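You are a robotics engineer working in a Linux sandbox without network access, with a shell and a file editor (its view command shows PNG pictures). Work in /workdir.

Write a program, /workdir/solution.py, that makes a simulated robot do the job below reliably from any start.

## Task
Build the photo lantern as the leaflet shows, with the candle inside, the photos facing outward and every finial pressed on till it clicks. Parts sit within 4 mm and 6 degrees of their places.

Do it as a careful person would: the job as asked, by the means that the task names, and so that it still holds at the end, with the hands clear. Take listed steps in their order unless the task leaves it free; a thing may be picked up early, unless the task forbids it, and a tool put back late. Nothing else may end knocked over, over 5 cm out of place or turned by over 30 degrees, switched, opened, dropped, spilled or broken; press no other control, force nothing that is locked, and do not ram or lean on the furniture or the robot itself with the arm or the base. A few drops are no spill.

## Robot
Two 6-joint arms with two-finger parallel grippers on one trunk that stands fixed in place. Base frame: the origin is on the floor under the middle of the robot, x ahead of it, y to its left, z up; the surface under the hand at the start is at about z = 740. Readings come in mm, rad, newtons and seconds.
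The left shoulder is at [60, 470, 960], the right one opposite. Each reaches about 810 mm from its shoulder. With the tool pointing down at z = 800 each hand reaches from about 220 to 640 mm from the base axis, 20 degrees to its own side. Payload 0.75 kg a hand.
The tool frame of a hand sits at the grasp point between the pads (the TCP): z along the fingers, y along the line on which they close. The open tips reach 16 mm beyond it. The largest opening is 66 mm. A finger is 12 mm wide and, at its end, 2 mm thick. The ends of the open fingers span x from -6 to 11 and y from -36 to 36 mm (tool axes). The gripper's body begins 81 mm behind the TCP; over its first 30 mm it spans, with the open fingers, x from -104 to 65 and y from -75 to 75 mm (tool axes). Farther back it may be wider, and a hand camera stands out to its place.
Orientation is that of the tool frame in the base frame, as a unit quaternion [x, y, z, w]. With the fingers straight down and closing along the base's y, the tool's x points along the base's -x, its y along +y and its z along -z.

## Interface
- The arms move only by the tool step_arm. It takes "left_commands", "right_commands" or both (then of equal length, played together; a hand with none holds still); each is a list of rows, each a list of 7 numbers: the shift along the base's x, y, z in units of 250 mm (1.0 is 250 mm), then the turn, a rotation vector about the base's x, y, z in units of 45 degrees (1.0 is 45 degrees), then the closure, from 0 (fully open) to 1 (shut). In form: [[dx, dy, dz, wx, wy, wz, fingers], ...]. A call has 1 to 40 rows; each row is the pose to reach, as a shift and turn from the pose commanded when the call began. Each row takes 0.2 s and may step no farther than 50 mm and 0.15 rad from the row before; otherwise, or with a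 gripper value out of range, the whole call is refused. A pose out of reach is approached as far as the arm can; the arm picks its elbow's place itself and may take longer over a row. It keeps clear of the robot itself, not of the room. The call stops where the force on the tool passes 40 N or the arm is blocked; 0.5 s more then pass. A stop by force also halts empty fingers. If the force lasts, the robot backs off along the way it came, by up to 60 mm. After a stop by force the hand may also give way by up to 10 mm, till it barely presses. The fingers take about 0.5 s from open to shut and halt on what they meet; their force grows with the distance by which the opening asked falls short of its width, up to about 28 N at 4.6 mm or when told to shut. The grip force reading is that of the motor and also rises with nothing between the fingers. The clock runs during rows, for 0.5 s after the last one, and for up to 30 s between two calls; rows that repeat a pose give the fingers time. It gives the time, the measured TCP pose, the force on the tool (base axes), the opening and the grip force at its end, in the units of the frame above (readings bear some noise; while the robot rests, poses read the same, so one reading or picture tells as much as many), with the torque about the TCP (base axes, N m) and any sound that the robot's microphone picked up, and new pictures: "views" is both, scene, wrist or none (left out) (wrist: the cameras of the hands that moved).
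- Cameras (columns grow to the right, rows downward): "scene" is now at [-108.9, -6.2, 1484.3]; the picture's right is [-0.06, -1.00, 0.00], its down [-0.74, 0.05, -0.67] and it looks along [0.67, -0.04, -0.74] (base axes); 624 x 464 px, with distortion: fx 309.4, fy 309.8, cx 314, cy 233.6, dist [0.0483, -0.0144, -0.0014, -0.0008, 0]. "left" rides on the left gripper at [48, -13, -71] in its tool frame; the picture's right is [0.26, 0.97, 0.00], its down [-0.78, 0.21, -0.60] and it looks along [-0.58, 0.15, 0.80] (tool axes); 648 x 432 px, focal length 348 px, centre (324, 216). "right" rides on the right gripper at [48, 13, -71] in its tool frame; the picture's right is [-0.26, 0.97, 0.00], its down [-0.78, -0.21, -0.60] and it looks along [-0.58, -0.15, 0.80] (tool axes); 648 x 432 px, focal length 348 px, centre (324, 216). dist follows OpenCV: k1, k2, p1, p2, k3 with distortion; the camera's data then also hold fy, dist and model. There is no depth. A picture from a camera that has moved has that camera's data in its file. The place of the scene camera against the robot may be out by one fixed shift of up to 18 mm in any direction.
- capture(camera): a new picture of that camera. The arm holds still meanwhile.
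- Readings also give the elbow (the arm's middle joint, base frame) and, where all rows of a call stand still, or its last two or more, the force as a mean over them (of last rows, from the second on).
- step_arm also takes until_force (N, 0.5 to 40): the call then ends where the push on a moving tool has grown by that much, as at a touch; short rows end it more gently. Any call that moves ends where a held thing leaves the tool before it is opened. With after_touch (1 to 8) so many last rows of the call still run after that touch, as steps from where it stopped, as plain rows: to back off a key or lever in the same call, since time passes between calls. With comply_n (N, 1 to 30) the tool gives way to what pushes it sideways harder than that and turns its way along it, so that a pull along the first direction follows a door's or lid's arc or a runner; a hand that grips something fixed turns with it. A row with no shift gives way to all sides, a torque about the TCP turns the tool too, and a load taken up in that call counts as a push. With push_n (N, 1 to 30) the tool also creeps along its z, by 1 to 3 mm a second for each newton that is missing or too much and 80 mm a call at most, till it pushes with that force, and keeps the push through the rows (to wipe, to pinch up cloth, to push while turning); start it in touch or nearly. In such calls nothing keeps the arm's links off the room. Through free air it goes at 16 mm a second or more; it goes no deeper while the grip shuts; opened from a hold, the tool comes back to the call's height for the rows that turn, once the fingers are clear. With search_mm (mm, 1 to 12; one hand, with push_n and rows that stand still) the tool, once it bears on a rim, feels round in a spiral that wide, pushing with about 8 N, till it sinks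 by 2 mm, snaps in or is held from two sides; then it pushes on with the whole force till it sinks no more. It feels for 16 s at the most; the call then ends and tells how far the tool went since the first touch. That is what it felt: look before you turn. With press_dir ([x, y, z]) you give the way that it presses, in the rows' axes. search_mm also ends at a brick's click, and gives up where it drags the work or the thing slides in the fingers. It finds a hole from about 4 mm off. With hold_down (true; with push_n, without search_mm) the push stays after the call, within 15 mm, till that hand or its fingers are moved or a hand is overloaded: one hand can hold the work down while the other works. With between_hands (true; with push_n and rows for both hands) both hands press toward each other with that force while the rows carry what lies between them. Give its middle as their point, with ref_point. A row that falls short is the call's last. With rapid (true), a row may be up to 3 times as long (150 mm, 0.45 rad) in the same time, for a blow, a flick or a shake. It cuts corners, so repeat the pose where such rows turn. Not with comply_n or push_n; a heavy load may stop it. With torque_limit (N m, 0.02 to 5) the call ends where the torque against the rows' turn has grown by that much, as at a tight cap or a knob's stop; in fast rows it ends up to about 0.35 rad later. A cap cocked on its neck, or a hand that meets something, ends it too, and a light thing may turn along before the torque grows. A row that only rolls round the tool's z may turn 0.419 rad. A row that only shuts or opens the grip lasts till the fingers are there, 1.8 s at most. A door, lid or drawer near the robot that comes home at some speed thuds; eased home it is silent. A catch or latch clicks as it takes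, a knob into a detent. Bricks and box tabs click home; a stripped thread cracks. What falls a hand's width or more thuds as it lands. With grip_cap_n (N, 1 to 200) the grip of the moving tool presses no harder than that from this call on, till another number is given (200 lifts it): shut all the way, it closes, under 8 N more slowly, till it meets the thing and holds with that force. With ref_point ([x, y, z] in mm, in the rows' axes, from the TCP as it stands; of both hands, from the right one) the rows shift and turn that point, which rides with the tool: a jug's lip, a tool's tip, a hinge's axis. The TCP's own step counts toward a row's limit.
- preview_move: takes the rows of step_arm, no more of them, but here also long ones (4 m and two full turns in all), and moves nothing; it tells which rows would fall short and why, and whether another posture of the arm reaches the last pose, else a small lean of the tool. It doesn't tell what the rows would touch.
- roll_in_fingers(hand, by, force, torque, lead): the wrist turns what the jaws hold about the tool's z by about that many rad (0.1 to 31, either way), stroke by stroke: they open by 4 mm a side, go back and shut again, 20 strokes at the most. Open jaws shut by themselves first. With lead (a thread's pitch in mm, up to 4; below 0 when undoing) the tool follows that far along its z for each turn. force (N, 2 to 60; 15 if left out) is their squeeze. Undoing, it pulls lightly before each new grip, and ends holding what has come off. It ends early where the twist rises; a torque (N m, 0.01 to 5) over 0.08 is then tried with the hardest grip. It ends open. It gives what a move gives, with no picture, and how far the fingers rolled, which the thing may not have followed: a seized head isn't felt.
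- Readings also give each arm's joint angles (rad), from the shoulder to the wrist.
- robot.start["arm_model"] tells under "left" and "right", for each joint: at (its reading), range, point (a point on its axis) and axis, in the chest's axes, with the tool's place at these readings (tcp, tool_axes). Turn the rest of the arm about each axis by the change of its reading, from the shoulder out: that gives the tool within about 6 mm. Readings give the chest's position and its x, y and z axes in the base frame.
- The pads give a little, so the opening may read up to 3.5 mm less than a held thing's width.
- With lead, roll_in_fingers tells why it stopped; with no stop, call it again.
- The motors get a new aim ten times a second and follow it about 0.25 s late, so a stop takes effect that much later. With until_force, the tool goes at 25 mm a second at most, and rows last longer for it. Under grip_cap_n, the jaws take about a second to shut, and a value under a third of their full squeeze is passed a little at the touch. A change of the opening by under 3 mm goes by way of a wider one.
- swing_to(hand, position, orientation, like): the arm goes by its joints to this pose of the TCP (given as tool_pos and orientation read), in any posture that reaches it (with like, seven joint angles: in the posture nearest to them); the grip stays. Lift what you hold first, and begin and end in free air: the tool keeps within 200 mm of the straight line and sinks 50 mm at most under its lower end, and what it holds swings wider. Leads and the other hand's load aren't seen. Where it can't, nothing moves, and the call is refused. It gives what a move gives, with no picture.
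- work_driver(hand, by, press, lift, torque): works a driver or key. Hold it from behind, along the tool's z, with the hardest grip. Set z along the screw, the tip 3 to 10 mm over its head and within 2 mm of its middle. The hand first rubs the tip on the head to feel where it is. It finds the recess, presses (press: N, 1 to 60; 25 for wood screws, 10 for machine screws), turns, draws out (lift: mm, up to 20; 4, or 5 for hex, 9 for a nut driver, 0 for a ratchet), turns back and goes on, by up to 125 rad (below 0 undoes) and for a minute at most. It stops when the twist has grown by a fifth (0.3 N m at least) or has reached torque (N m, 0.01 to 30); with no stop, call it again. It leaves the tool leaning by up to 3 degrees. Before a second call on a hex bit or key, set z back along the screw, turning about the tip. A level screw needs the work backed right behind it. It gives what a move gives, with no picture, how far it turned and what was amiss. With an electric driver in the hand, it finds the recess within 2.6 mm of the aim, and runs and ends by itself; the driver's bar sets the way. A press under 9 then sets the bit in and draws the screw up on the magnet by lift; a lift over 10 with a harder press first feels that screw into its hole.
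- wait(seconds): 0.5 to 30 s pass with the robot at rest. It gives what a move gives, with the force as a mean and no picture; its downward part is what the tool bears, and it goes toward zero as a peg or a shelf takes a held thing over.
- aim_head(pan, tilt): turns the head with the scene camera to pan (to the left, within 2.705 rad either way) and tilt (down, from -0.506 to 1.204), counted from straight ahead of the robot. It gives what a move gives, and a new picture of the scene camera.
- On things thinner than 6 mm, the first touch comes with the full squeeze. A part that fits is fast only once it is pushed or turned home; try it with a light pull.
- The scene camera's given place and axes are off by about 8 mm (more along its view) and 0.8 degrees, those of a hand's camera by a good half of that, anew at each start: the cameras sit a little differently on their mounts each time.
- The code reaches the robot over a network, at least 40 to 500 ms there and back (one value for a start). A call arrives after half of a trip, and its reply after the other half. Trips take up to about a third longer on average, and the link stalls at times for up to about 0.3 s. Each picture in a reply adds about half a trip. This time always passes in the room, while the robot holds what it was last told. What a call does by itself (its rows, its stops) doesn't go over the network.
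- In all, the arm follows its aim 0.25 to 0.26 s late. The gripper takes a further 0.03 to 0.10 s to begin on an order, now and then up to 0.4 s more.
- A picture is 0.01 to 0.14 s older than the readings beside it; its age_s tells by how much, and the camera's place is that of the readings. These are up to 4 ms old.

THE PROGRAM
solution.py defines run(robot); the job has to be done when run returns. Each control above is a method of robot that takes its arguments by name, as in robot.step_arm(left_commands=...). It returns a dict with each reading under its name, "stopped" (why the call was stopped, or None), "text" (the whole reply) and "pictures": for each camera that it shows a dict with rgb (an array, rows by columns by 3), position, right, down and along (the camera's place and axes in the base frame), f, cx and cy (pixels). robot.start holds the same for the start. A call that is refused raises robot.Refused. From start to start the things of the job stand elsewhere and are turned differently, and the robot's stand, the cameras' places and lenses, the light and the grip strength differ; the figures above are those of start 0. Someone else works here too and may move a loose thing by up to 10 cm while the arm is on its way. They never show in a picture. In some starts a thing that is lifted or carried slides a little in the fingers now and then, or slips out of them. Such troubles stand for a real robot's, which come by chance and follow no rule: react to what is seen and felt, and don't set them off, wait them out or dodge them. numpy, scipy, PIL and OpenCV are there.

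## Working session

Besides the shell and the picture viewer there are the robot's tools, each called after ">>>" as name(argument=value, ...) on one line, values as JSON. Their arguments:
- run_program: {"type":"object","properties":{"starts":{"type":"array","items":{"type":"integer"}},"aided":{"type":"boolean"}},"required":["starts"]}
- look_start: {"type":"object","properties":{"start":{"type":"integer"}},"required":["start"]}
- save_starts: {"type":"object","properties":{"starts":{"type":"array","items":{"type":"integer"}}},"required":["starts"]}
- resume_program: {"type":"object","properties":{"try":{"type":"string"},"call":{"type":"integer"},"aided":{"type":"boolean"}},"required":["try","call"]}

Start 0 reads:
clock: 0.0
left_tool_pos: [347.7, 61.0, 986.5]
left_orientation: [0.003, 1.0, 0.01, -0.007]
left_contact_force: [0.8, -0.2, -0.7]
left_moment: [0.0, 0.0, 0.04]
left_opening: 66.1
left_gripper_force: 0.0
left_joint angles: [0.958, 0.538, 0.0, 1.035, 0.0, 1.593, 0.951]
left_elbow: [177.8, 303.7, 1187.7]
right_tool_pos: [409.0, -267.8, 1013.8]
right_orientation: [-0.002, 1.0, -0.005, -0.009]
right_contact_force: [0.2, -0.6, -0.9]
right_moment: [0.0, 0.0, 0.01]
right_opening: 66.1
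right_gripper_force: 0.1
right_joint angles: [0.525, 0.169, 0.0, 1.508, 0.0, 1.485, 0.52]
right_elbow: [154.9, -419.2, 1246.8]
chest position: [0.1, -0.1, 960.0]
chest axes: [[1.0, 0.0, 0.0], [0.0, 1.0, 0.0], [0.0, 0.0, 1.0]]
head pan, tilt: [-0.063, 0.831]
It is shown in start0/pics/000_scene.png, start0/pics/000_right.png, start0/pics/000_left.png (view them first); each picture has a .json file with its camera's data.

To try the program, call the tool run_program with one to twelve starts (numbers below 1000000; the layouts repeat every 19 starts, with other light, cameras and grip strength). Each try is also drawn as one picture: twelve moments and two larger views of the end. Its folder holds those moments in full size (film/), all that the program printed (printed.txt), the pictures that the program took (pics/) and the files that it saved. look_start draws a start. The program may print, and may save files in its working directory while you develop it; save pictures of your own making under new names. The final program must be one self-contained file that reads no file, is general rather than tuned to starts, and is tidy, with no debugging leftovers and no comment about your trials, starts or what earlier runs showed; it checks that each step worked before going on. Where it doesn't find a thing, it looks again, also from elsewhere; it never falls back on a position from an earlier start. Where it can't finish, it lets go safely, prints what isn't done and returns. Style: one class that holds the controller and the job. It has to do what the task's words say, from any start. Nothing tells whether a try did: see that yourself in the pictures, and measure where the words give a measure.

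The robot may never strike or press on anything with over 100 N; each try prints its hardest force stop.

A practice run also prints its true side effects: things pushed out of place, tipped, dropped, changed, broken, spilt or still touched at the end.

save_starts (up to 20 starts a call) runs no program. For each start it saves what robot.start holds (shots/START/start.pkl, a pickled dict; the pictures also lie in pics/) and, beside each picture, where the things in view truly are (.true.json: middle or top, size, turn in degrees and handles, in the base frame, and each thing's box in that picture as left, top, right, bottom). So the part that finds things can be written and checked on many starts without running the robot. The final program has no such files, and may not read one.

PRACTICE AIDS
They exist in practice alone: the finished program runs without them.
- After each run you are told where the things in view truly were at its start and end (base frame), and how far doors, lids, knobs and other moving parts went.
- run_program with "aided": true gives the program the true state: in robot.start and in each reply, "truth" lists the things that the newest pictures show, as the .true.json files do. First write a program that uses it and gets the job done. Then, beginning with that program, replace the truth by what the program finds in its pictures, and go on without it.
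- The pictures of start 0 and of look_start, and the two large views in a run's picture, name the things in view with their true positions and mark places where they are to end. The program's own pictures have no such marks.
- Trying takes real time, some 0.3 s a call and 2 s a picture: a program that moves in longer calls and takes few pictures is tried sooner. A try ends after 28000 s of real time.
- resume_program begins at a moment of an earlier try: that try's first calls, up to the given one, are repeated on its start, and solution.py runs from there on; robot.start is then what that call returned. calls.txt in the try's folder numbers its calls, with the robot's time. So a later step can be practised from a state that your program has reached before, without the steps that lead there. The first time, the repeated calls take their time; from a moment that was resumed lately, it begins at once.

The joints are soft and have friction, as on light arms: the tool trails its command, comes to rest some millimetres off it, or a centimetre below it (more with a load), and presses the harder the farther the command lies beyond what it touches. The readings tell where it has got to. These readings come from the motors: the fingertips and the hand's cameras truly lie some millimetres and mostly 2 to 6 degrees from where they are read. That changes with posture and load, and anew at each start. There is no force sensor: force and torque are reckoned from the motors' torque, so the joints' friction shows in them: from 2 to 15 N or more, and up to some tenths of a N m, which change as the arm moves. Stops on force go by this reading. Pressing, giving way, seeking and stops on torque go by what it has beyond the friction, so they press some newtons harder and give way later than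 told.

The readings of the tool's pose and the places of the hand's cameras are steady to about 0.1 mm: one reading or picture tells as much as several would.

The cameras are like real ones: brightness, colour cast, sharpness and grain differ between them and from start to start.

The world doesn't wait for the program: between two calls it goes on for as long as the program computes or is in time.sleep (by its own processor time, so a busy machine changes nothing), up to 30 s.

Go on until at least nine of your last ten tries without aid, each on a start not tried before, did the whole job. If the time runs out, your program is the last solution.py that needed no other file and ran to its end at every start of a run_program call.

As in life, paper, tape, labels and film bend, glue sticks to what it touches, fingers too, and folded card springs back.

```bash
cd /workdir; ls -laR . | head -50; cat start0/pics/*.json; nproc; free -g; python3 -c "import numpy, scipy, cv2, PIL; print(numpy.__version__, scipy.__version__, cv2.__version__, PIL.__version__)"; python3 --version; pip list 2>/dev/null
```

```text
.:
total 16
drwxr-xr-x  4 agent agent 4096 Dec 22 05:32 .
drwxr-xr-x 22 root  root  4096 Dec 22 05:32 ..
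drwxr-xr-x  2 agent agent 4096 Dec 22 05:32 pics
drwxr-xr-x  3 agent agent 4096 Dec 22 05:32 start0

./pics:
total 8
drwxr-xr-x 2 agent agent 4096 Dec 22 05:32 .
drwxr-xr-x 4 agent agent 4096 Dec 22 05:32 ..

./start0:
total 12
drwxr-xr-x 3 agent agent 4096 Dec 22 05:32 .
drwxr-xr-x 4 agent agent 4096 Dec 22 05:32 ..
drwxr-xr-x 2 agent agent 4096 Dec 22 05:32 pics

./start0/pics:
total 1120
drwxr-xr-x 2 agent agent   4096 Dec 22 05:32 .
drwxr-xr-x 3 agent agent   4096 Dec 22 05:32 ..
-rw-r--r-- 1 agent agent    192 Jan  1  1970 000_left.json
-rw-r--r-- 1 agent agent 372361 Jan  1  1970 000_left.png
-rw-r--r-- 1 agent agent    198 Jan  1  1970 000_right.json
-rw-r--r-- 1 agent agent 382836 Jan  1  1970 000_right.png
-rw-r--r-- 1 agent agent    276 Jan  1  1970 000_scene.json
-rw-r--r-- 1 agent agent 365393 Jan  1  1970 000_scene.png
{"position": [300.5, 47.4, 1057.9], "right": [-0.252, 0.9675, 0.023], "down": [0.7843, 0.1902, 0.5906], "along": [0.567, 0.1668, -0.8067], "f": 348.0, "cx": 324.0, "cy": 216.0, "age_s": 0.025}{"position": [362.0, -255.3, 1085.6], "right": [0.2515, 0.9677, -0.0146], "down": [0.7868, -0.1956, 0.5855], "along": [0.5637, -0.1587, -0.8106], "f": 348.0, "cx": 324.0, "cy": 216.0, "age_s": 0.03}{"position": [-108.9, -6.2, 1484.3], "right": [-0.0628, -0.998, 0.0], "down": [-0.7375, 0.0464, -0.6738], "along": [0.6725, -0.0423, -0.7389], "f": 309.4, "cx": 314.0, "cy": 233.6, "fy": 309.8, "dist": [0.0483, -0.0144, -0.0014, -0.0008, 0], "model": "radial", "age_s": 0.045}2
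               total        used        free      shared  buff/cache   available
Mem:               3           0           3           0           0           3
Swap:              0           0           0
2.3.5 1.16.1 4.12.0 12.3.0
Python 3.13.15
```

View /workdir/start0/pics/000_scene.png

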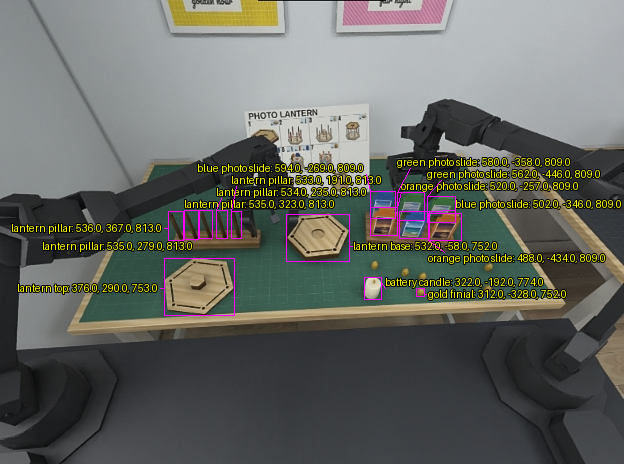

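View /workdir/start0/pics/000_right.png

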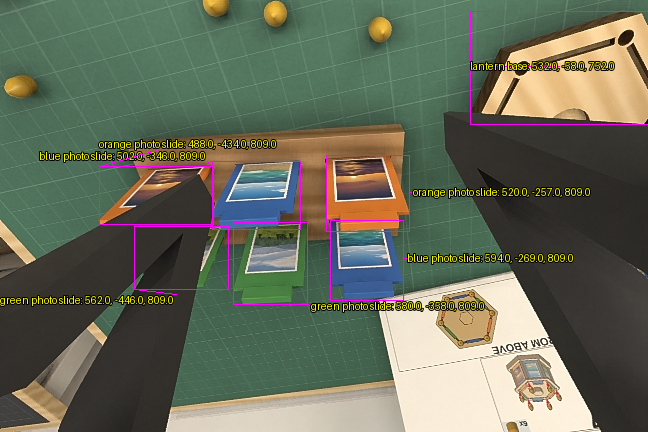

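View /workdir/start0/pics/000_left.png

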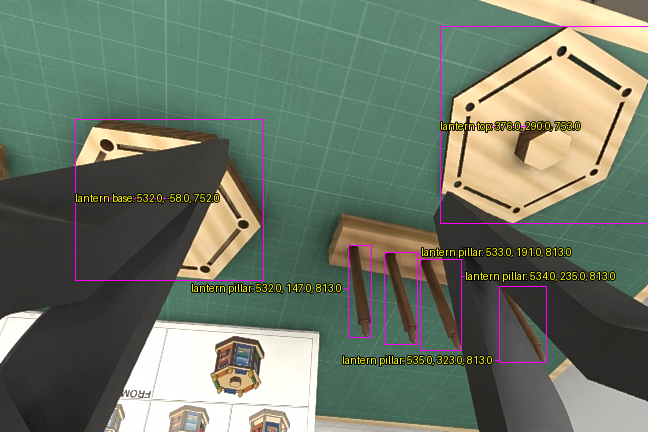

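>>> save_starts(starts=[0,1,2,3,4,5,6,7,8,9,10,11,12,13,14,15,16,17,18])

```text
shots/0: start.pkl, pics/000_scene.true.json, pics/000_right.true.json, pics/000_left.true.json
shots/1: start.pkl, pics/000_scene.true.json, pics/000_right.true.json, pics/000_left.true.json
shots/2: start.pkl, pics/000_scene.true.json, pics/000_right.true.json, pics/000_left.true.json
shots/3: start.pkl, pics/000_scene.true.json, pics/000_right.true.json, pics/000_left.true.json
shots/4: start.pkl, pics/000_scene.true.json, pics/000_right.true.json, pics/000_left.true.json
shots/5: start.pkl, pics/000_scene.true.json, pics/000_right.true.json, pics/000_left.true.json
shots/6: start.pkl, pics/000_scene.true.json, pics/000_right.true.json, pics/000_left.true.json
shots/7: start.pkl, pics/000_scene.true.json, pics/000_right.true.json, pics/000_left.true.json
shots/8: start.pkl, pics/000_scene.true.json, pics/000_right.true.json, pics/000_left.true.json
shots/9: start.pkl, pics/000_scene.true.json, pics/000_right.true.json, pics/000_left.true.json
shots/10: start.pkl, pics/000_scene.true.json, pics/000_right.true.json, pics/000_left.true.json
shots/11: start.pkl, pics/000_scene.true.json, pics/000_right.true.json, pics/000_left.true.json
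shots/12: start.pkl, pics/000_scene.true.json, pics/000_right.true.json, pics/000_left.true.json
shots/13: start.pkl, pics/000_scene.true.json, pics/000_right.true.json, pics/000_left.true.json
shots/14: start.pkl, pics/000_scene.true.json, pics/000_right.true.json, pics/000_left.true.json
shots/15: start.pkl, pics/000_scene.true.json, pics/000_right.true.json, pics/000_left.true.json
shots/16: start.pkl, pics/000_scene.true.json, pics/000_right.true.json, pics/000_left.true.json
shots/17: start.pkl, pics/000_scene.true.json, pics/000_right.true.json, pics/000_left.true.json
shots/18: start.pkl, pics/000_scene.true.json, pics/000_right.true.json, pics/000_left.true.json
```

>>> look_start(start=1)

```text
clock: 0.0
left_tool_pos: [362.7, 207.0, 1020.4]
left_orientation: [0.001, 1.0, 0.005, -0.009]
left_contact_force: [-0.7, -0.1, -0.3]
left_moment: [-0.02, 0.02, -0.02]
left_opening: 66.1
left_gripper_force: 0.0
left_joint angles: [0.714, 0.159, 0.0, 1.501, 0.003, 1.503, 0.712]
left_elbow: [140.2, 400.9, 1247.2]
right_tool_pos: [282.2, -60.5, 1055.3]
right_orientation: [-0.003, 1.0, -0.009, -0.005]
right_contact_force: [0.6, 0.8, 0.4]
right_moment: [0.0, 0.01, 0.01]
right_opening: 66.0
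right_gripper_force: 0.0
right_joint angles: [1.073, 0.405, 0.0, 1.023, 0.002, 1.735, 1.066]
right_elbow: [141.3, -316.7, 1210.2]
chest position: [0.1, -0.1, 960.0]
chest axes: [[1.0, 0.0, 0.0], [0.0, 1.0, 0.0], [0.0, 0.0, 1.0]]
head pan, tilt: [0.239, 1.035]
pictures: runs/002_start1/pics/000_scene.png, runs/002_start1/pics/000_right.png, runs/002_start1/pics/000_left.png
```

```bash
cd /workdir; ls -R shots/0 runs; cat shots/0/pics/000_scene.true.json; echo; python3 -c "
import pickle
d=pickle.load(open('shots/0/start.pkl','rb'))
for k,v in d.items():
    if k=='pictures':
        for c,p in v.items(): print(c,{a:(b if a!='rgb' else b.shape) for a,b in p.items()})
    else: print(k,repr(v))
"
```

```text
runs:
002_start1

runs/002_start1:
pics

runs/002_start1/pics:
000_left.json
000_left.png
000_right.json
000_right.png
000_scene.json
000_scene.png

shots/0:
pics
start.pkl

shots/0/pics:
000_left.json
000_left.png
000_left.true.json
000_right.json
000_right.png
000_right.true.json
000_scene.json
000_scene.png
000_scene.true.json
{"time_s": 0.0, "things": [{"name": "lantern base", "centre": [532.0, -58.0, 752.0], "size": [200.0, 173.0, 24.0], "yaw": 34.0, "tilt": 0, "foot_top_z": [740.0, 763.0], "box": [286, 214, 349, 261]}, {"name": "lantern pillar", "centre": [536.0, 367.0, 813.0], "size": [12.0, 12.0, 133.0], "yaw": -91.0, "tilt": 0, "foot_top_z": [746.0, 879.0], "box": [168, 211, 183, 240]}, {"name": "lantern pillar", "centre": [535.0, 323.0, 813.0], "size": [12.0, 12.0, 133.0], "yaw": -91.0, "tilt": 0, "foot_top_z": [746.0, 879.0], "box": [184, 210, 198, 239]}, {"name": "lantern pillar", "centre": [535.0, 279.0, 813.0], "size": [12.0, 12.0, 133.0], "yaw": -91.0, "tilt": 0, "foot_top_z": [746.0, 879.0], "box": [199, 210, 212, 238]}, {"name": "lantern pillar", "centre":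 [534.0, 235.0, 813.0], "size": [12.0, 12.0, 133.0], "yaw": -91.0, "tilt": 0, "foot_top_z": [746.0, 879.0], "box": [216, 210, 227, 238]}, {"name": "lantern pillar", "centre": [533.0, 191.0, 813.0], "size": [12.0, 12.0, 133.0], "yaw": -91.0, "tilt": 0, "foot_top_z": [746.0, 879.0], "box": [231, 211, 241, 238]}, {"name": "lantern pillar", "centre": [532.0, 147.0, 813.0], "size": [12.0, 12.0, 133.0], "yaw": -91.0, "tilt": 0, "foot_top_z": [746.0, 879.0]}, {"name": "battery candle", "centre": [322.0, -192.0, 774.0], "size": [41.0, 41.0, 68.0], "yaw": 43.0, "tilt": 0, "foot_top_z": [740.0, 808.0], "box": [364, 277, 381, 299]}, {"name": "lantern top", "centre": [376.0, 290.0, 753.0], "size": [200.0, 173.0, 26.0], "yaw": -101.0, "tilt": 0, "foot_top_z": [740.0, 766.0], "box": [164, 258, 234, 315]}, {"name": "blue photo slide", "centre": [502.0, -346.0, 809.0], "size": [64.0, 8.0, 127.0], "yaw": -99.0, "tilt": 2, "foot_top_z": [746.0, 873.0], "box": [399, 211, 429, 238]}, {"name": "orange photo slide", "centre": [520.0, -257.0, 809.0], "size": [64.0, 8.0, 127.0], "yaw": -99.0, "tilt": 2, "foot_top_z": [746.0, 873.0], "box": [370, 207, 397, 235]}, {"name": "green photo slide", "centre": [562.0, -446.0, 809.0], "size": [64.0, 8.0, 127.0], "yaw": -99.0, "tilt": 2, "foot_top_z": [746.0, 873.0], "box": [427, 196, 455, 222]}, {"name": "blue photo slide", "centre": [594.0, -269.0, 809.0], "size": [64.0, 8.0, 127.0], "yaw": -99.0, "tilt": 2, "foot_top_z": [746.0, 873.0], "box": [370, 191, 395, 218]}, {"name": "orange photo slide", "centre": [488.0, -434.0, 809.0], "size": [64.0, 8.0, 127.0], "yaw": -99.0, "tilt": 2, "foot_top_z": [746.0, 873.0], "box": [428, 213, 461, 240]}, {"name": "green photo slide", "centre": [580.0, -358.0, 809.0], "size": [64.0, 8.0, 127.0], "yaw": -99.0, "tilt":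 2, "foot_top_z": [746.0, 873.0], "box": [397, 192, 424, 220]}, {"name": "gold finial", "centre": [312.0, -328.0, 752.0], "size": [18.0, 18.0, 25.0], "yaw": -51.0, "tilt": 0, "foot_top_z": [740.0, 765.0], "box": [416, 288, 424, 296]}]}
stopped None
text 'clock: 0.0\nleft_tool_pos: [347.7, 61.0, 986.5]\nleft_orientation: [0.003, 1.0, 0.01, -0.007]\nleft_contact_force: [0.8, -0.2, -0.7]\nleft_moment: [0.0, 0.0, 0.04]\nleft_opening: 66.1\nleft_gripper_force: 0.0\nleft_joint angles: [0.958, 0.538, 0.0, 1.035, 0.0, 1.593, 0.951]\nleft_elbow: [177.8, 303.7, 1187.7]\nright_tool_pos: [409.0, -267.8, 1013.8]\nright_orientation: [-0.002, 1.0, -0.005, -0.009]\nright_contact_force: [0.2, -0.6, -0.9]\nright_moment: [0.0, 0.0, 0.01]\nright_opening: 66.1\nright_gripper_force: 0.1\nright_joint angles: [0.525, 0.169, 0.0, 1.508, 0.0, 1.485, 0.52]\nright_elbow: [154.9, -419.2, 1246.8]\nchest position: [0.1, -0.1, 960.0]\nchest axes: [[1.0, 0.0, 0.0], [0.0, 1.0, 0.0], [0.0, 0.0, 1.0]]\nhead pan, tilt: [-0.063, 0.831]'
clock 0.0
left_tool_pos [347.7, 61.0, 986.5]
left_orientation [0.003, 1.0, 0.01, -0.007]
left_contact_force [0.8, -0.2, -0.7]
left_moment [0.0, 0.0, 0.04]
left_opening 66.1
left_gripper_force 0.0
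left_joint angles [0.958, 0.538, 0.0, 1.035, 0.0, 1.593, 0.951]
left_elbow [177.8, 303.7, 1187.7]
right_tool_pos [409.0, -267.8, 1013.8]
right_orientation [-0.002, 1.0, -0.005, -0.009]
right_contact_force [0.2, -0.6, -0.9]
right_moment [0.0, 0.0, 0.01]
right_opening 66.1
right_gripper_force 0.1
right_joint angles [0.525, 0.169, 0.0, 1.508, 0.0, 1.485, 0.52]
right_elbow [154.9, -419.2, 1246.8]
chest position [0.1, -0.1, 960.0]
chest axes [[1.0, 0.0, 0.0], [0.0, 1.0, 0.0], [0.0, 0.0, 1.0]]
head pan, tilt [-0.063, 0.831]
scene {'position': array([-108.9,   -6.2, 1484.3]), 'right': array([-0.0628, -0.998 ,  0.    ]), 'down': array([-0.7375,  0.0464, -0.6738]), 'along': array([ 0.6725, -0.0423, -0.7389]), 'f': 309.4, 'cx': 314.0, 'cy': 233.6, 'fy': 309.8, 'dist': array([ 0.0483, -0.0144, -0.0014, -0.0008,  0.    ]), 'model': 'radial', 'age_s': 0.045, 'rgb': (464, 624, 3)}
right {'position': array([ 362. , -255.3, 1085.6]), 'right': array([ 0.2515,  0.9677, -0.0146]), 'down': array([ 0.7868, -0.1956,  0.5855]), 'along': array([ 0.5637, -0.1587, -0.8106]), 'f': 348.0, 'cx': 324.0, 'cy': 216.0, 'age_s': 0.03, 'rgb': (432, 648, 3)}
left {'position': array([ 300.5,   47.4, 1057.9]), 'right': array([-0.252 ,  0.9675,  0.023 ]), 'down': array([0.7843, 0.1902, 0.5906]), 'along': array([ 0.567 ,  0.1668, -0.8067]), 'f': 348.0, 'cx': 324.0, 'cy': 216.0, 'age_s': 0.025, 'rgb': (432, 648, 3)}
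arm_model {'left': {'at': [0.95749, 0.53843, 0.0, 1.03481, 0.0007, 1.59349, 0.95173], 'range': [[-3.05433, 3.05433], [-1.81514, 1.22173], [0.0, 0.0], [0.03491, 3.10669], [-3.05433, 3.05433], [-1.8326, 2.19911], [-3.05433, 3.05433]], 'point': [[60.0, 470.0, -48.0], [60.0, 470.0, 0.0], [60.0, 470.0, 0.0], [178.0, 302.4, 227.0], [293.1, 138.9, 226.6], [350.6, 57.1, 226.3], [349.1, 59.2, 121.6]], 'axis': [[0.0, 0.0, -1.0], [0.8178, 0.5756, 0.0], [0.0, 0.0, 0.0], [0.8178, 0.5756, 0.0], [-0.5756, 0.8178, 0.0023], [0.8178, 0.5756, -0.0007], [0.0149, -0.02, 0.9997]], 'slides': [False, False, False, False, False, False, False], 'tcp': [347.7, 61.1, 26.6], 'tool_axes': [[-0.9999, 0.0048, 0.0142], [0.0051, 0.9998, 0.0199], [-0.0141, 0.02, -0.9997]]}, 'right': {'at': [0.52552, 0.16947, 0.0, 1.50814, -0.00017, 1.48562, 0.52098], 'range': [[-3.05433, 3.05433], [-1.81514, 1.22173], [0.0, 0.0], [0.03491, 3.10669], [-3.05433, 3.05433], [-1.8326, 2.19911], [-3.05433, 3.05433]], 'point': [[60.0, -470.0, -48.1], [60.0, -470.0, 0.0], [60.0, -470.0, 0.0], [154.6, -415.2, 285.7], [326.6, -315.4, 264.3], [412.6, -265.6, 253.6], [410.6, -266.7, 148.9]], 'axis': [[0.0, 0.0, 1.0], [-0.5016, 0.8651, 0.0], [0.0, 0.0, 0.0], [-0.5016, 0.8651, 0.0], [0.8602, 0.4987, -0.1067], [-0.5016, 0.8651, -0.0003], [-0.0187, -0.0112, -0.9998]], 'slides': [False, False, False, False, False, False, False], 'tcp': [408.9, -267.8, 53.9], 'tool_axes': [[-0.9998, -0.0036, 0.018], [-0.0038, 0.9999, -0.0111], [-0.0179, -0.0112, -0.9998]]}}
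```

View /workdir/runs/002_start1/pics/000_scene.png

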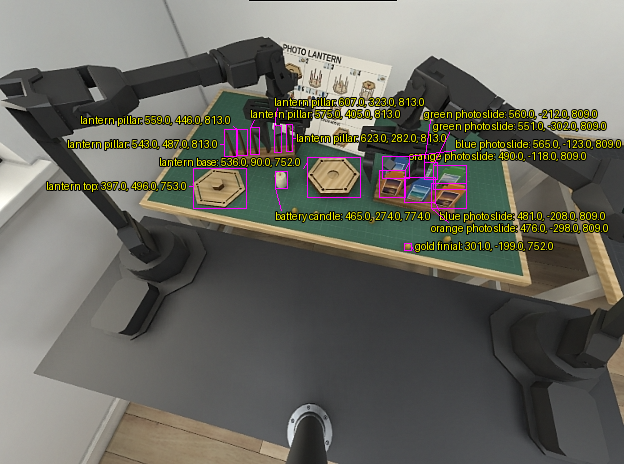

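```bash
cd /workdir; mkdir -p tmp; cat > tmp/ov.py <<'E'
import pickle, json, numpy as np, cv2
ims=[]
for s in range(19):
    d=pickle.load(open(f'shots/{s}/start.pkl','rb'))
    im=d['pictures']['scene']['rgb'][:,:,::-1].copy()
    cv2.putText(im,str(s),(10,30),0,1,(0,0,255),2)
    ims.append(im)
    print('==',s,d['head pan, tilt'],d['pictures']['scene']['position'],d['pictures']['scene']['f'],im.shape,d['pictures']['left']['f'],d['pictures']['left']['rgb'].shape,d['chest position'],d['left_tool_pos'],d['right_tool_pos'])
    seen={}
    for c in ['scene','left','right']:
        for t in json.load(open(f'shots/{s}/pics/000_{c}.true.json'))['things']:
            seen[(t['name'],tuple(t['centre']))]=t
    from collections import defaultdict
    g=defaultdict(list)
    for (n,c),t in seen.items(): g[n].append((int(c[0]),int(c[1]),int(c[2]),int(t['yaw'])))
    for n in sorted(g): print('  ',n,g[n], [t['size'] for (m,c),t in seen.items() if m==n][0])
for k in range(4):
    sub=ims[k*6:k*6+6]
    while len(sub)<6: sub.append(np.zeros_like(ims[0]))
    sub=[cv2.resize(i,(624,464)) for i in sub]
    cv2.imwrite(f'tmp/ov{k}.png',np.vstack([np.hstack(sub[:3]),np.hstack(sub[3:])]))
E
python3 tmp/ov.py
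```

```text
== 0 [-0.063, 0.831] [-108.9   -6.2 1484.3] 309.4 (464, 624, 3) 348.0 (432, 648, 3) [0.1, -0.1, 960.0] [347.7, 61.0, 986.5] [409.0, -267.8, 1013.8]
   battery candle [(322, -192, 774, 43)] [41.0, 41.0, 68.0]
   blue photo slide [(502, -346, 809, -99), (594, -269, 809, -99)] [64.0, 8.0, 127.0]
   gold finial [(312, -328, 752, -51)] [18.0, 18.0, 25.0]
   green photo slide [(562, -446, 809, -99), (580, -358, 809, -99)] [64.0, 8.0, 127.0]
   lantern base [(532, -58, 752, 34)] [200.0, 173.0, 24.0]
   lantern pillar [(536, 367, 813, -91), (535, 323, 813, -91), (535, 279, 813, -91), (534, 235, 813, -91), (533, 191, 813, -91), (532, 147, 813, -91)] [12.0, 12.0, 133.0]
   lantern top [(376, 290, 753, -101)] [200.0, 173.0, 26.0]
   orange photo slide [(520, -257, 809, -99), (488, -434, 809, -99)] [64.0, 8.0, 127.0]
== 1 [0.239, 1.035] [-127.4   19.3 1465.8] 243.5 (464, 624, 3) 348.0 (432, 648, 3) [0.1, -0.1, 960.0] [362.7, 207.0, 1020.4] [282.2, -60.5, 1055.3]
   battery candle [(465, 274, 774, 50)] [41.0, 41.0, 68.0]
   blue photo slide [(481, -208, 809, -93), (565, -123, 809, -93)] [64.0, 8.0, 127.0]
   gold finial [(301, -199, 752, -55)] [18.0, 18.0, 25.0]
   green photo slide [(551, -302, 809, -93), (560, -212, 809, -93)] [64.0, 8.0, 127.0]
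   lantern base [(536, 90, 752, -16)] [200.0, 173.0, 24.0]
   lantern pillar [(543, 487, 813, -69), (559, 446, 813, -69), (575, 405, 813, -69), (591, 364, 813, -69), (607, 323, 813, -69), (623, 282, 813, -69)] [12.0, 12.0, 133.0]
   lantern top [(397, 496, 753, -84)] [200.0, 173.0, 26.0]
   orange photo slide [(490, -118, 809, -93), (476, -298, 809, -93)] [64.0, 8.0, 127.0]
== 2 [-0.182, 0.997] [-123.1  -15.3 1469.1] 242.9 (464, 624, 3) 348.0 (432, 648, 3) [-0.1, -0.0, 960.1] [273.2, 97.1, 1077.7] [386.6, -156.2, 978.9]
   battery candle [(592, 309, 774, -75)] [41.0, 41.0, 68.0]
   blue photo slide [(391, -237, 809, -88), (466, -144, 809, -88)] [64.0, 8.0, 127.0]
   gold finial [(355, -68, 752, 177)] [18.0, 18.0, 25.0]
   green photo slide [(469, -324, 809, -88), (470, -234, 809, -88)] [64.0, 8.0, 127.0]
   lantern base [(518, 11, 752, 0)] [200.0, 173.0, 24.0]
   lantern pillar [(515, 426, 813, -97), (509, 382, 813, -97), (503, 339, 813, -97), (497, 295, 813, -97), (492, 251, 813, -97), (486, 208, 813, -97)] [12.0, 12.0, 133.0]
   lantern top [(329, 273, 753, 0)] [200.0, 173.0, 26.0]
   orange photo slide [(391, -147, 809, -88), (394, -327, 809, -88)] [64.0, 8.0, 127.0]
== 3 [0.031, 0.784] [-105.4    3.2 1489.2] 288.5 (464, 624, 3) 348.0 (432, 648, 3) [0.0, -0.0, 960.1] [270.0, 634.5, 1076.6] [355.6, -219.0, 1039.0]
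   battery candle [(368, 95, 774, -29)] [41.0, 41.0, 68.0]
   blue photo slide [(391, -299, 809, -99), (483, -223, 809, -99)] [64.0, 8.0, 127.0]
   gold finial [(512, 153, 752, 98)] [18.0, 18.0, 25.0]
   green photo slide [(451, -400, 809, -99), (469, -312, 809, -99)] [64.0, 8.0, 127.0]
   lantern base [(442, -51, 752, -2)] [200.0, 173.0, 24.0]
   lantern pillar [(567, 303, 813, -90), (567, 259, 813, -90), (567, 215, 813, -90), (567, 171, 813, -90), (567, 127, 813, -90), (567, 83, 813, -90)] [12.0, 12.0, 133.0]
   lantern top [(362, 345, 753, 147)] [200.0, 173.0, 26.0]
   orange photo slide [(409, -211, 809, -99), (377, -388, 809, -99)] [64.0, 8.0, 127.0]
== 4 [0.106, 0.993] [-121.8    9.1 1469.4] 258.1 (464, 624, 3) 348.0 (432, 648, 3) [-0.1, -0.2, 960.1] [432.8, 261.4, 978.3] [375.1, -181.4, 976.9]
   battery candle [(592, 211, 774, 69)] [41.0, 41.0, 68.0]
   blue photo slide [(384, -285, 809, -87), (458, -191, 809, -87)] [64.0, 8.0, 127.0]
   gold finial [(593, -163, 752, 80)] [18.0, 18.0, 25.0]
   green photo slide [(464, -371, 809, -87), (463, -281, 809, -87)] [64.0, 8.0, 127.0]
   lantern base [(435, 55, 752, 12)] [200.0, 173.0, 24.0]
   lantern pillar [(515, 421, 813, -93), (513, 377, 813, -93), (510, 334, 813, -93), (508, 290, 813, -93), (505, 246, 813, -93), (503, 202, 813, -93)] [12.0, 12.0, 133.0]
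   lantern top [(325, 428, 753, -115)] [200.0, 173.0, 26.0]
   orange photo slide [(383, -195, 809, -87), (389, -375, 809, -87)] [64.0, 8.0, 127.0]
== 5 [0.134, 0.866] [-112.1   12.8 1480.9] 320.6 (464, 624, 3) 348.0 (432, 648, 3) [0.0, 0.0, 960.0] [313.6, 163.5, 1063.9] [360.8, -672.1, 1030.2]
   battery candle [(685, 292, 774, -97)] [41.0, 41.0, 68.0]
   blue photo slide [(507, -137, 809, -97), (596, -57, 809, -97)] [64.0, 8.0, 127.0]
   gold finial [(654, -218, 752, 29)] [18.0, 18.0, 25.0]
   green photo slide [(570, -235, 809, -97), (585, -147, 809, -97)] [64.0, 8.0, 127.0]
   lantern base [(513, 171, 752, 177)] [200.0, 173.0, 24.0]
   lantern pillar [(590, 537, 813, -89), (590, 493, 813, -89), (591, 449, 813, -89), (592, 405, 813, -89), (592, 361, 813, -89), (593, 317, 813, -89)] [12.0, 12.0, 133.0]
   lantern top [(442, 547, 753, 100)] [200.0, 173.0, 26.0]
   orange photo slide [(522, -48, 809, -97), (495, -226, 809, -97)] [64.0, 8.0, 127.0]
== 6 [0.063, 1.08] [-129.4    4.8 1462.2] 249.6 (464, 624, 3) 348.0 (432, 648, 3) [-0.1, 0.0, 960.2] [261.6, 125.6, 1084.6] [325.1, -137.9, 1020.8]
   battery candle [(315, 216, 774, 97)] [41.0, 41.0, 68.0]
   blue photo slide [(418, -257, 809, -89), (495, -165, 809, -89)] [64.0, 8.0, 127.0]
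   gold finial [(319, 68, 752, 167)] [18.0, 18.0, 25.0]
   green photo slide [(495, -345, 809, -89), (497, -255, 809, -89)] [64.0, 8.0, 127.0]
   lantern base [(505, 38, 752, -119)] [200.0, 173.0, 24.0]
   lantern pillar [(558, 452, 813, -94), (555, 408, 813, -94), (553, 364, 813, -94), (550, 320, 813, -94), (547, 276, 813, -94), (544, 232, 813, -94)] [12.0, 12.0, 133.0]
   lantern top [(408, 422, 753, 89)] [200.0, 173.0, 26.0]
   orange photo slide [(420, -167, 809, -89), (420, -347, 809, -89)] [64.0, 8.0, 127.0]
== 7 [0.002, 1.061] [-1.2730e+02  1.0000e-01  1.4638e+03] 246.6 (464, 624, 3) 348.0 (432, 648, 3) [0.3, -0.1, 960.1] [277.8, 83.0, 1082.6] [425.3, -304.4, 1032.6]
   battery candle [(302, -115, 774, 160)] [41.0, 41.0, 68.0]
   blue photo slide [(437, -345, 809, -90), (517, -255, 809, -90)] [64.0, 8.0, 127.0]
   gold finial [(380, -552, 752, 133)] [18.0, 18.0, 25.0]
   green photo slide [(512, -435, 809, -90), (517, -345, 809, -90)] [64.0, 8.0, 127.0]
   lantern base [(522, -64, 752, 176)] [200.0, 173.0, 24.0]
   lantern pillar [(546, 343, 813, -88), (547, 299, 813, -88), (548, 255, 813, -88), (549, 211, 813, -88), (551, 167, 813, -88), (552, 123, 813, -88)] [12.0, 12.0, 133.0]
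   lantern top [(365, 277, 753, 166)] [200.0, 173.0, 26.0]
   orange photo slide [(442, -255, 809, -90), (437, -435, 809, -90)] [64.0, 8.0, 127.0]
== 8 [-0.127, 0.918] [-115.9  -11.8 1476.1] 260.5 (464, 624, 3) 348.0 (432, 648, 3) [-0.0, 0.2, 960.1] [431.9, 289.5, 981.3] [283.8, -50.6, 1074.7]
   battery candle [(542, 113, 774, 119)] [41.0, 41.0, 68.0]
   blue photo slide [(510, -207, 809, -91), (591, -118, 809, -91)] [64.0, 8.0, 127.0]
   gold finial [(338, -154, 752, 5)] [18.0, 18.0, 25.0]
   green photo slide [(583, -298, 809, -91), (589, -208, 809, -91)] [64.0, 8.0, 127.0]
   lantern base [(375, 106, 752, 180)] [200.0, 173.0, 24.0]
   lantern pillar [(586, 490, 813, -84), (591, 446, 813, -84), (595, 403, 813, -84), (599, 359, 813, -84), (603, 315, 813, -84), (608, 271, 813, -84)] [12.0, 12.0, 133.0]
   lantern top [(392, 335, 753, -90)] [200.0, 173.0, 26.0]
   orange photo slide [(516, -117, 809, -91), (508, -296, 809, -91)] [64.0, 8.0, 127.0]
== 9 [0.063, 0.747] [-103.3    6.5 1493. ] 320.6 (464, 624, 3) 348.0 (432, 648, 3) [-0.1, -0.1, 959.9] [263.5, 641.5, 1062.0] [389.0, -240.7, 1013.4]
   battery candle [(331, -42, 774, -155)] [41.0, 41.0, 68.0]
   blue photo slide [(437, -295, 809, -90), (517, -205, 809, -90)] [64.0, 8.0, 127.0]
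   gold finial [(373, 88, 752, 145)] [18.0, 18.0, 25.0]
   green photo slide [(512, -385, 809, -90), (517, -295, 809, -90)] [64.0, 8.0, 127.0]
   lantern base [(548, -6, 752, -28)] [200.0, 173.0, 24.0]
   lantern pillar [(590, 378, 813, -83), (595, 335, 813, -83), (601, 291, 813, -83), (606, 247, 813, -83), (612, 204, 813, -83), (618, 160, 813, -83)] [12.0, 12.0, 133.0]
   lantern top [(400, 401, 753, -170)] [200.0, 173.0, 26.0]
   orange photo slide [(442, -205, 809, -90), (437, -385, 809, -90)] [64.0, 8.0, 127.0]
== 10 [-0.08, 0.857] [-110.8   -7.8 1481.9] 247.4 (464, 624, 3) 348.0 (432, 648, 3) [0.0, 0.1, 959.9] [280.1, 70.6, 1056.9] [470.2, -328.4, 978.9]
   battery candle [(401, -218, 774, -114)] [41.0, 41.0, 68.0]
   blue photo slide [(456, -408, 809, -89), (534, -317, 809, -89)] [64.0, 8.0, 127.0]
   gold finial [(354, -376, 752, 144)] [18.0, 18.0, 25.0]
   green photo slide [(532, -497, 809, -89), (535, -407, 809, -89)] [64.0, 8.0, 127.0]
   lantern base [(377, -22, 752, -168)] [200.0, 173.0, 24.0]
   lantern pillar [(592, 315, 813, -100), (585, 272, 813, -100), (578, 228, 813, -100), (571, 185, 813, -100), (563, 141, 813, -100), (556, 98, 813, -100)] [12.0, 12.0, 133.0]
   lantern top [(388, 232, 753, -113)] [200.0, 173.0, 26.0]
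   orange photo slide [(459, -318, 809, -89), (457, -498, 809, -89)] [64.0, 8.0, 127.0]
== 11 [-0.101, 0.874] [-112.2   -9.6 1480.2] 306.5 (464, 624, 3) 348.0 (432, 648, 3) [-0.0, 0.0, 959.9] [348.8, 55.7, 1021.3] [403.1, -278.6, 1064.0]
   battery candle [(295, -107, 774, -77)] [41.0, 41.0, 68.0]
   blue photo slide [(436, -356, 809, -87), (510, -262, 809, -87)] [64.0, 8.0, 127.0]
   gold finial [(321, -524, 752, -29)] [18.0, 18.0, 25.0]
   green photo slide [(516, -442, 809, -87), (515, -352, 809, -87)] [64.0, 8.0, 127.0]
   lantern base [(433, -59, 752, -95)] [200.0, 173.0, 24.0]
   lantern pillar [(582, 355, 813, -88), (583, 311, 813, -88), (585, 267, 813, -88), (587, 223, 813, -88), (588, 179, 813, -88), (590, 135, 813, -88)] [12.0, 12.0, 133.0]
   lantern top [(413, 342, 753, -88)] [200.0, 173.0, 26.0]
   orange photo slide [(435, -266, 809, -87), (441, -446, 809, -87)] [64.0, 8.0, 127.0]
== 12 [0.106, 0.888] [-113.4    9.9 1478.9] 318.8 (464, 624, 3) 348.0 (432, 648, 3) [-0.1, -0.1, 960.1] [347.1, 692.4, 1062.9] [368.1, -198.0, 1020.0]
   battery candle [(641, -30, 774, -25)] [41.0, 41.0, 68.0]
   blue photo slide [(400, -279, 809, -92), (482, -191, 809, -92)] [64.0, 8.0, 127.0]
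   gold finial [(432, 152, 752, 159)] [18.0, 18.0, 25.0]
   green photo slide [(472, -371, 809, -92), (479, -281, 809, -92)] [64.0, 8.0, 127.0]
   lantern base [(482, 14, 752, -90)] [200.0, 173.0, 24.0]
   lantern pillar [(585, 372, 813, -84), (590, 328, 813, -84), (595, 284, 813, -84), (600, 240, 813, -84), (605, 197, 813, -84), (610, 153, 813, -84)] [12.0, 12.0, 133.0]
   lantern top [(368, 397, 753, -145)] [200.0, 173.0, 26.0]
   orange photo slide [(407, -189, 809, -92), (397, -369, 809, -92)] [64.0, 8.0, 127.0]
== 13 [0.211, 0.958] [-120.4   18.6 1472.5] 246.6 (464, 624, 3) 348.0 (432, 648, 3) [0.0, 0.1, 960.1] [419.7, 372.2, 1064.5] [378.8, -638.2, 944.8]
   battery candle [(615, -1, 774, 54)] [41.0, 41.0, 68.0]
   blue photo slide [(437, -195, 809, -90), (517, -105, 809, -90)] [64.0, 8.0, 127.0]
   gold finial [(403, -396, 752, 1)] [18.0, 18.0, 25.0]
   green photo slide [(512, -285, 809, -90), (517, -195, 809, -90)] [64.0, 8.0, 127.0]
   lantern base [(446, 71, 752, -2)] [200.0, 173.0, 24.0]
   lantern pillar [(643, 397, 813, -98), (637, 353, 813, -98), (631, 310, 813, -98), (625, 266, 813, -98), (619, 223, 813, -98), (613, 179, 813, -98)] [12.0, 12.0, 133.0]
   lantern top [(366, 470, 753, -19)] [200.0, 173.0, 26.0]
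   orange photo slide [(442, -105, 809, -90), (437, -285, 809, -90)] [64.0, 8.0, 127.0]
== 14 [0.19, 0.972] [-121.2   16.6 1471.2] 322.4 (464, 624, 3) 348.0 (432, 648, 3) [-0.1, -0.0, 960.1] [325.4, 335.1, 1041.9] [350.0, -15.6, 952.6]
   battery candle [(299, 100, 774, 150)] [41.0, 41.0, 68.0]
   blue photo slide [(387, -145, 809, -90), (467, -55, 809, -90)] [64.0, 8.0, 127.0]
   gold finial [(504, -308, 752, -9)] [18.0, 18.0, 25.0]
   green photo slide [(462, -235, 809, -90), (467, -145, 809, -90)] [64.0, 8.0, 127.0]
   lantern base [(497, 148, 752, 153)] [200.0, 173.0, 24.0]
   lantern pillar [(589, 527, 813, -92), (588, 483, 813, -92), (586, 439, 813, -92), (585, 395, 813, -92), (583, 351, 813, -92), (582, 307, 813, -92)] [12.0, 12.0, 133.0]
   lantern top [(360, 431, 753, -14)] [200.0, 173.0, 26.0]
   orange photo slide [(392, -55, 809, -90), (387, -235, 809, -90)] [64.0, 8.0, 127.0]
== 15 [0.18, 0.845] [-111.2   17.5 1483.1] 320.0 (464, 624, 3) 348.0 (432, 648, 3) [0.0, 0.1, 960.0] [351.3, 226.5, 1041.5] [341.0, -88.8, 1001.0]
   battery candle [(334, 252, 774, 54)] [41.0, 41.0, 68.0]
   blue photo slide [(440, -247, 809, -87), (515, -153, 809, -87)] [64.0, 8.0, 127.0]
   gold finial [(590, 45, 752, 99)] [18.0, 18.0, 25.0]
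   green photo slide [(520, -333, 809, -87), (519, -243, 809, -87)] [64.0, 8.0, 127.0]
   lantern base [(417, 92, 752, -173)] [200.0, 173.0, 24.0]
   lantern pillar [(632, 476, 813, -112), (616, 435, 813, -112), (599, 394, 813, -112), (583, 353, 813, -112), (567, 312, 813, -112), (551, 271, 813, -112)] [12.0, 12.0, 133.0]
   lantern top [(380, 414, 753, -82)] [200.0, 173.0, 26.0]
   orange photo slide [(440, -157, 809, -87), (445, -337, 809, -87)] [64.0, 8.0, 127.0]
== 16 [0.117, 0.955] [-118.7   10.3 1472.8] 247.7 (464, 624, 3) 348.0 (432, 648, 3) [-0.0, 0.1, 960.1] [367.9, 198.6, 1020.9] [345.4, -68.4, 1021.7]
   battery candle [(624, 79, 774, -88)] [41.0, 41.0, 68.0]
   blue photo slide [(360, -197, 809, -89), (437, -106, 809, -89)] [64.0, 8.0, 127.0]
   gold finial [(636, -93, 752, -103)] [18.0, 18.0, 25.0]
   green photo slide [(436, -286, 809, -89), (439, -196, 809, -89)] [64.0, 8.0, 127.0]
   lantern base [(425, 100, 752, -91)] [200.0, 173.0, 24.0]
   lantern pillar [(594, 443, 813, -96), (589, 400, 813, -96), (585, 356, 813, -96), (580, 312, 813, -96), (576, 268, 813, -96), (571, 225, 813, -96)] [12.0, 12.0, 133.0]
   lantern top [(394, 430, 753, 158)] [200.0, 173.0, 26.0]
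   orange photo slide [(362, -107, 809, -89), (361, -287, 809, -89)] [64.0, 8.0, 127.0]
== 17 [0.113, 0.935] [-117.    10.2 1474.5] 274.1 (464, 624, 3) 348.0 (432, 648, 3) [0.0, -0.1, 960.0] [401.3, 268.6, 1054.1] [335.1, -108.8, 999.2]
   battery candle [(315, 49, 774, 158)] [41.0, 41.0, 68.0]
   blue photo slide [(376, -236, 809, -85), (448, -139, 809, -85)] [64.0, 8.0, 127.0]
   gold finial [(311, -219, 752, 135)] [18.0, 18.0, 25.0]
   green photo slide [(459, -319, 809, -85), (455, -229, 809, -85)] [64.0, 8.0, 127.0]
   lantern base [(469, 68, 752, 175)] [200.0, 173.0, 24.0]
   lantern pillar [(514, 526, 813, -92), (512, 482, 813, -92), (511, 438, 813, -92), (510, 394, 813, -92), (509, 350, 813, -92), (507, 306, 813, -92)] [12.0, 12.0, 133.0]
   lantern top [(348, 346, 753, 76)] [200.0, 173.0, 26.0]
   orange photo slide [(373, -146, 809, -85), (384, -325, 809, -85)] [64.0, 8.0, 127.0]
== 18 [0.122, 0.841] [-110.1   11.8 1483.4] 295.1 (464, 624, 3) 348.0 (432, 648, 3) [0.0, 0.1, 960.0] [339.5, 341.7, 985.9] [351.1, -16.1, 996.7]
   battery candle [(356, 276, 774, -109)] [41.0, 41.0, 68.0]
   blue photo slide [(375, -194, 809, -106), (475, -130, 809, -106)] [64.0, 8.0, 127.0]
   gold finial [(445, 246, 752, 43)] [18.0, 18.0, 25.0]
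   green photo slide [(422, -302, 809, -106), (451, -216, 809, -106)] [64.0, 8.0, 127.0]
   lantern base [(472, 83, 752, -165)] [200.0, 173.0, 24.0]
   lantern pillar [(567, 455, 813, -86), (570, 411, 813, -86), (573, 367, 813, -86), (576, 323, 813, -86), (579, 279, 813, -86), (581, 235, 813, -86)] [12.0, 12.0, 133.0]
   lantern top [(362, 460, 753, -42)] [200.0, 173.0, 26.0]
   orange photo slide [(403, -109, 809, -106), (350, -281, 809, -106)] [64.0, 8.0, 127.0]
```

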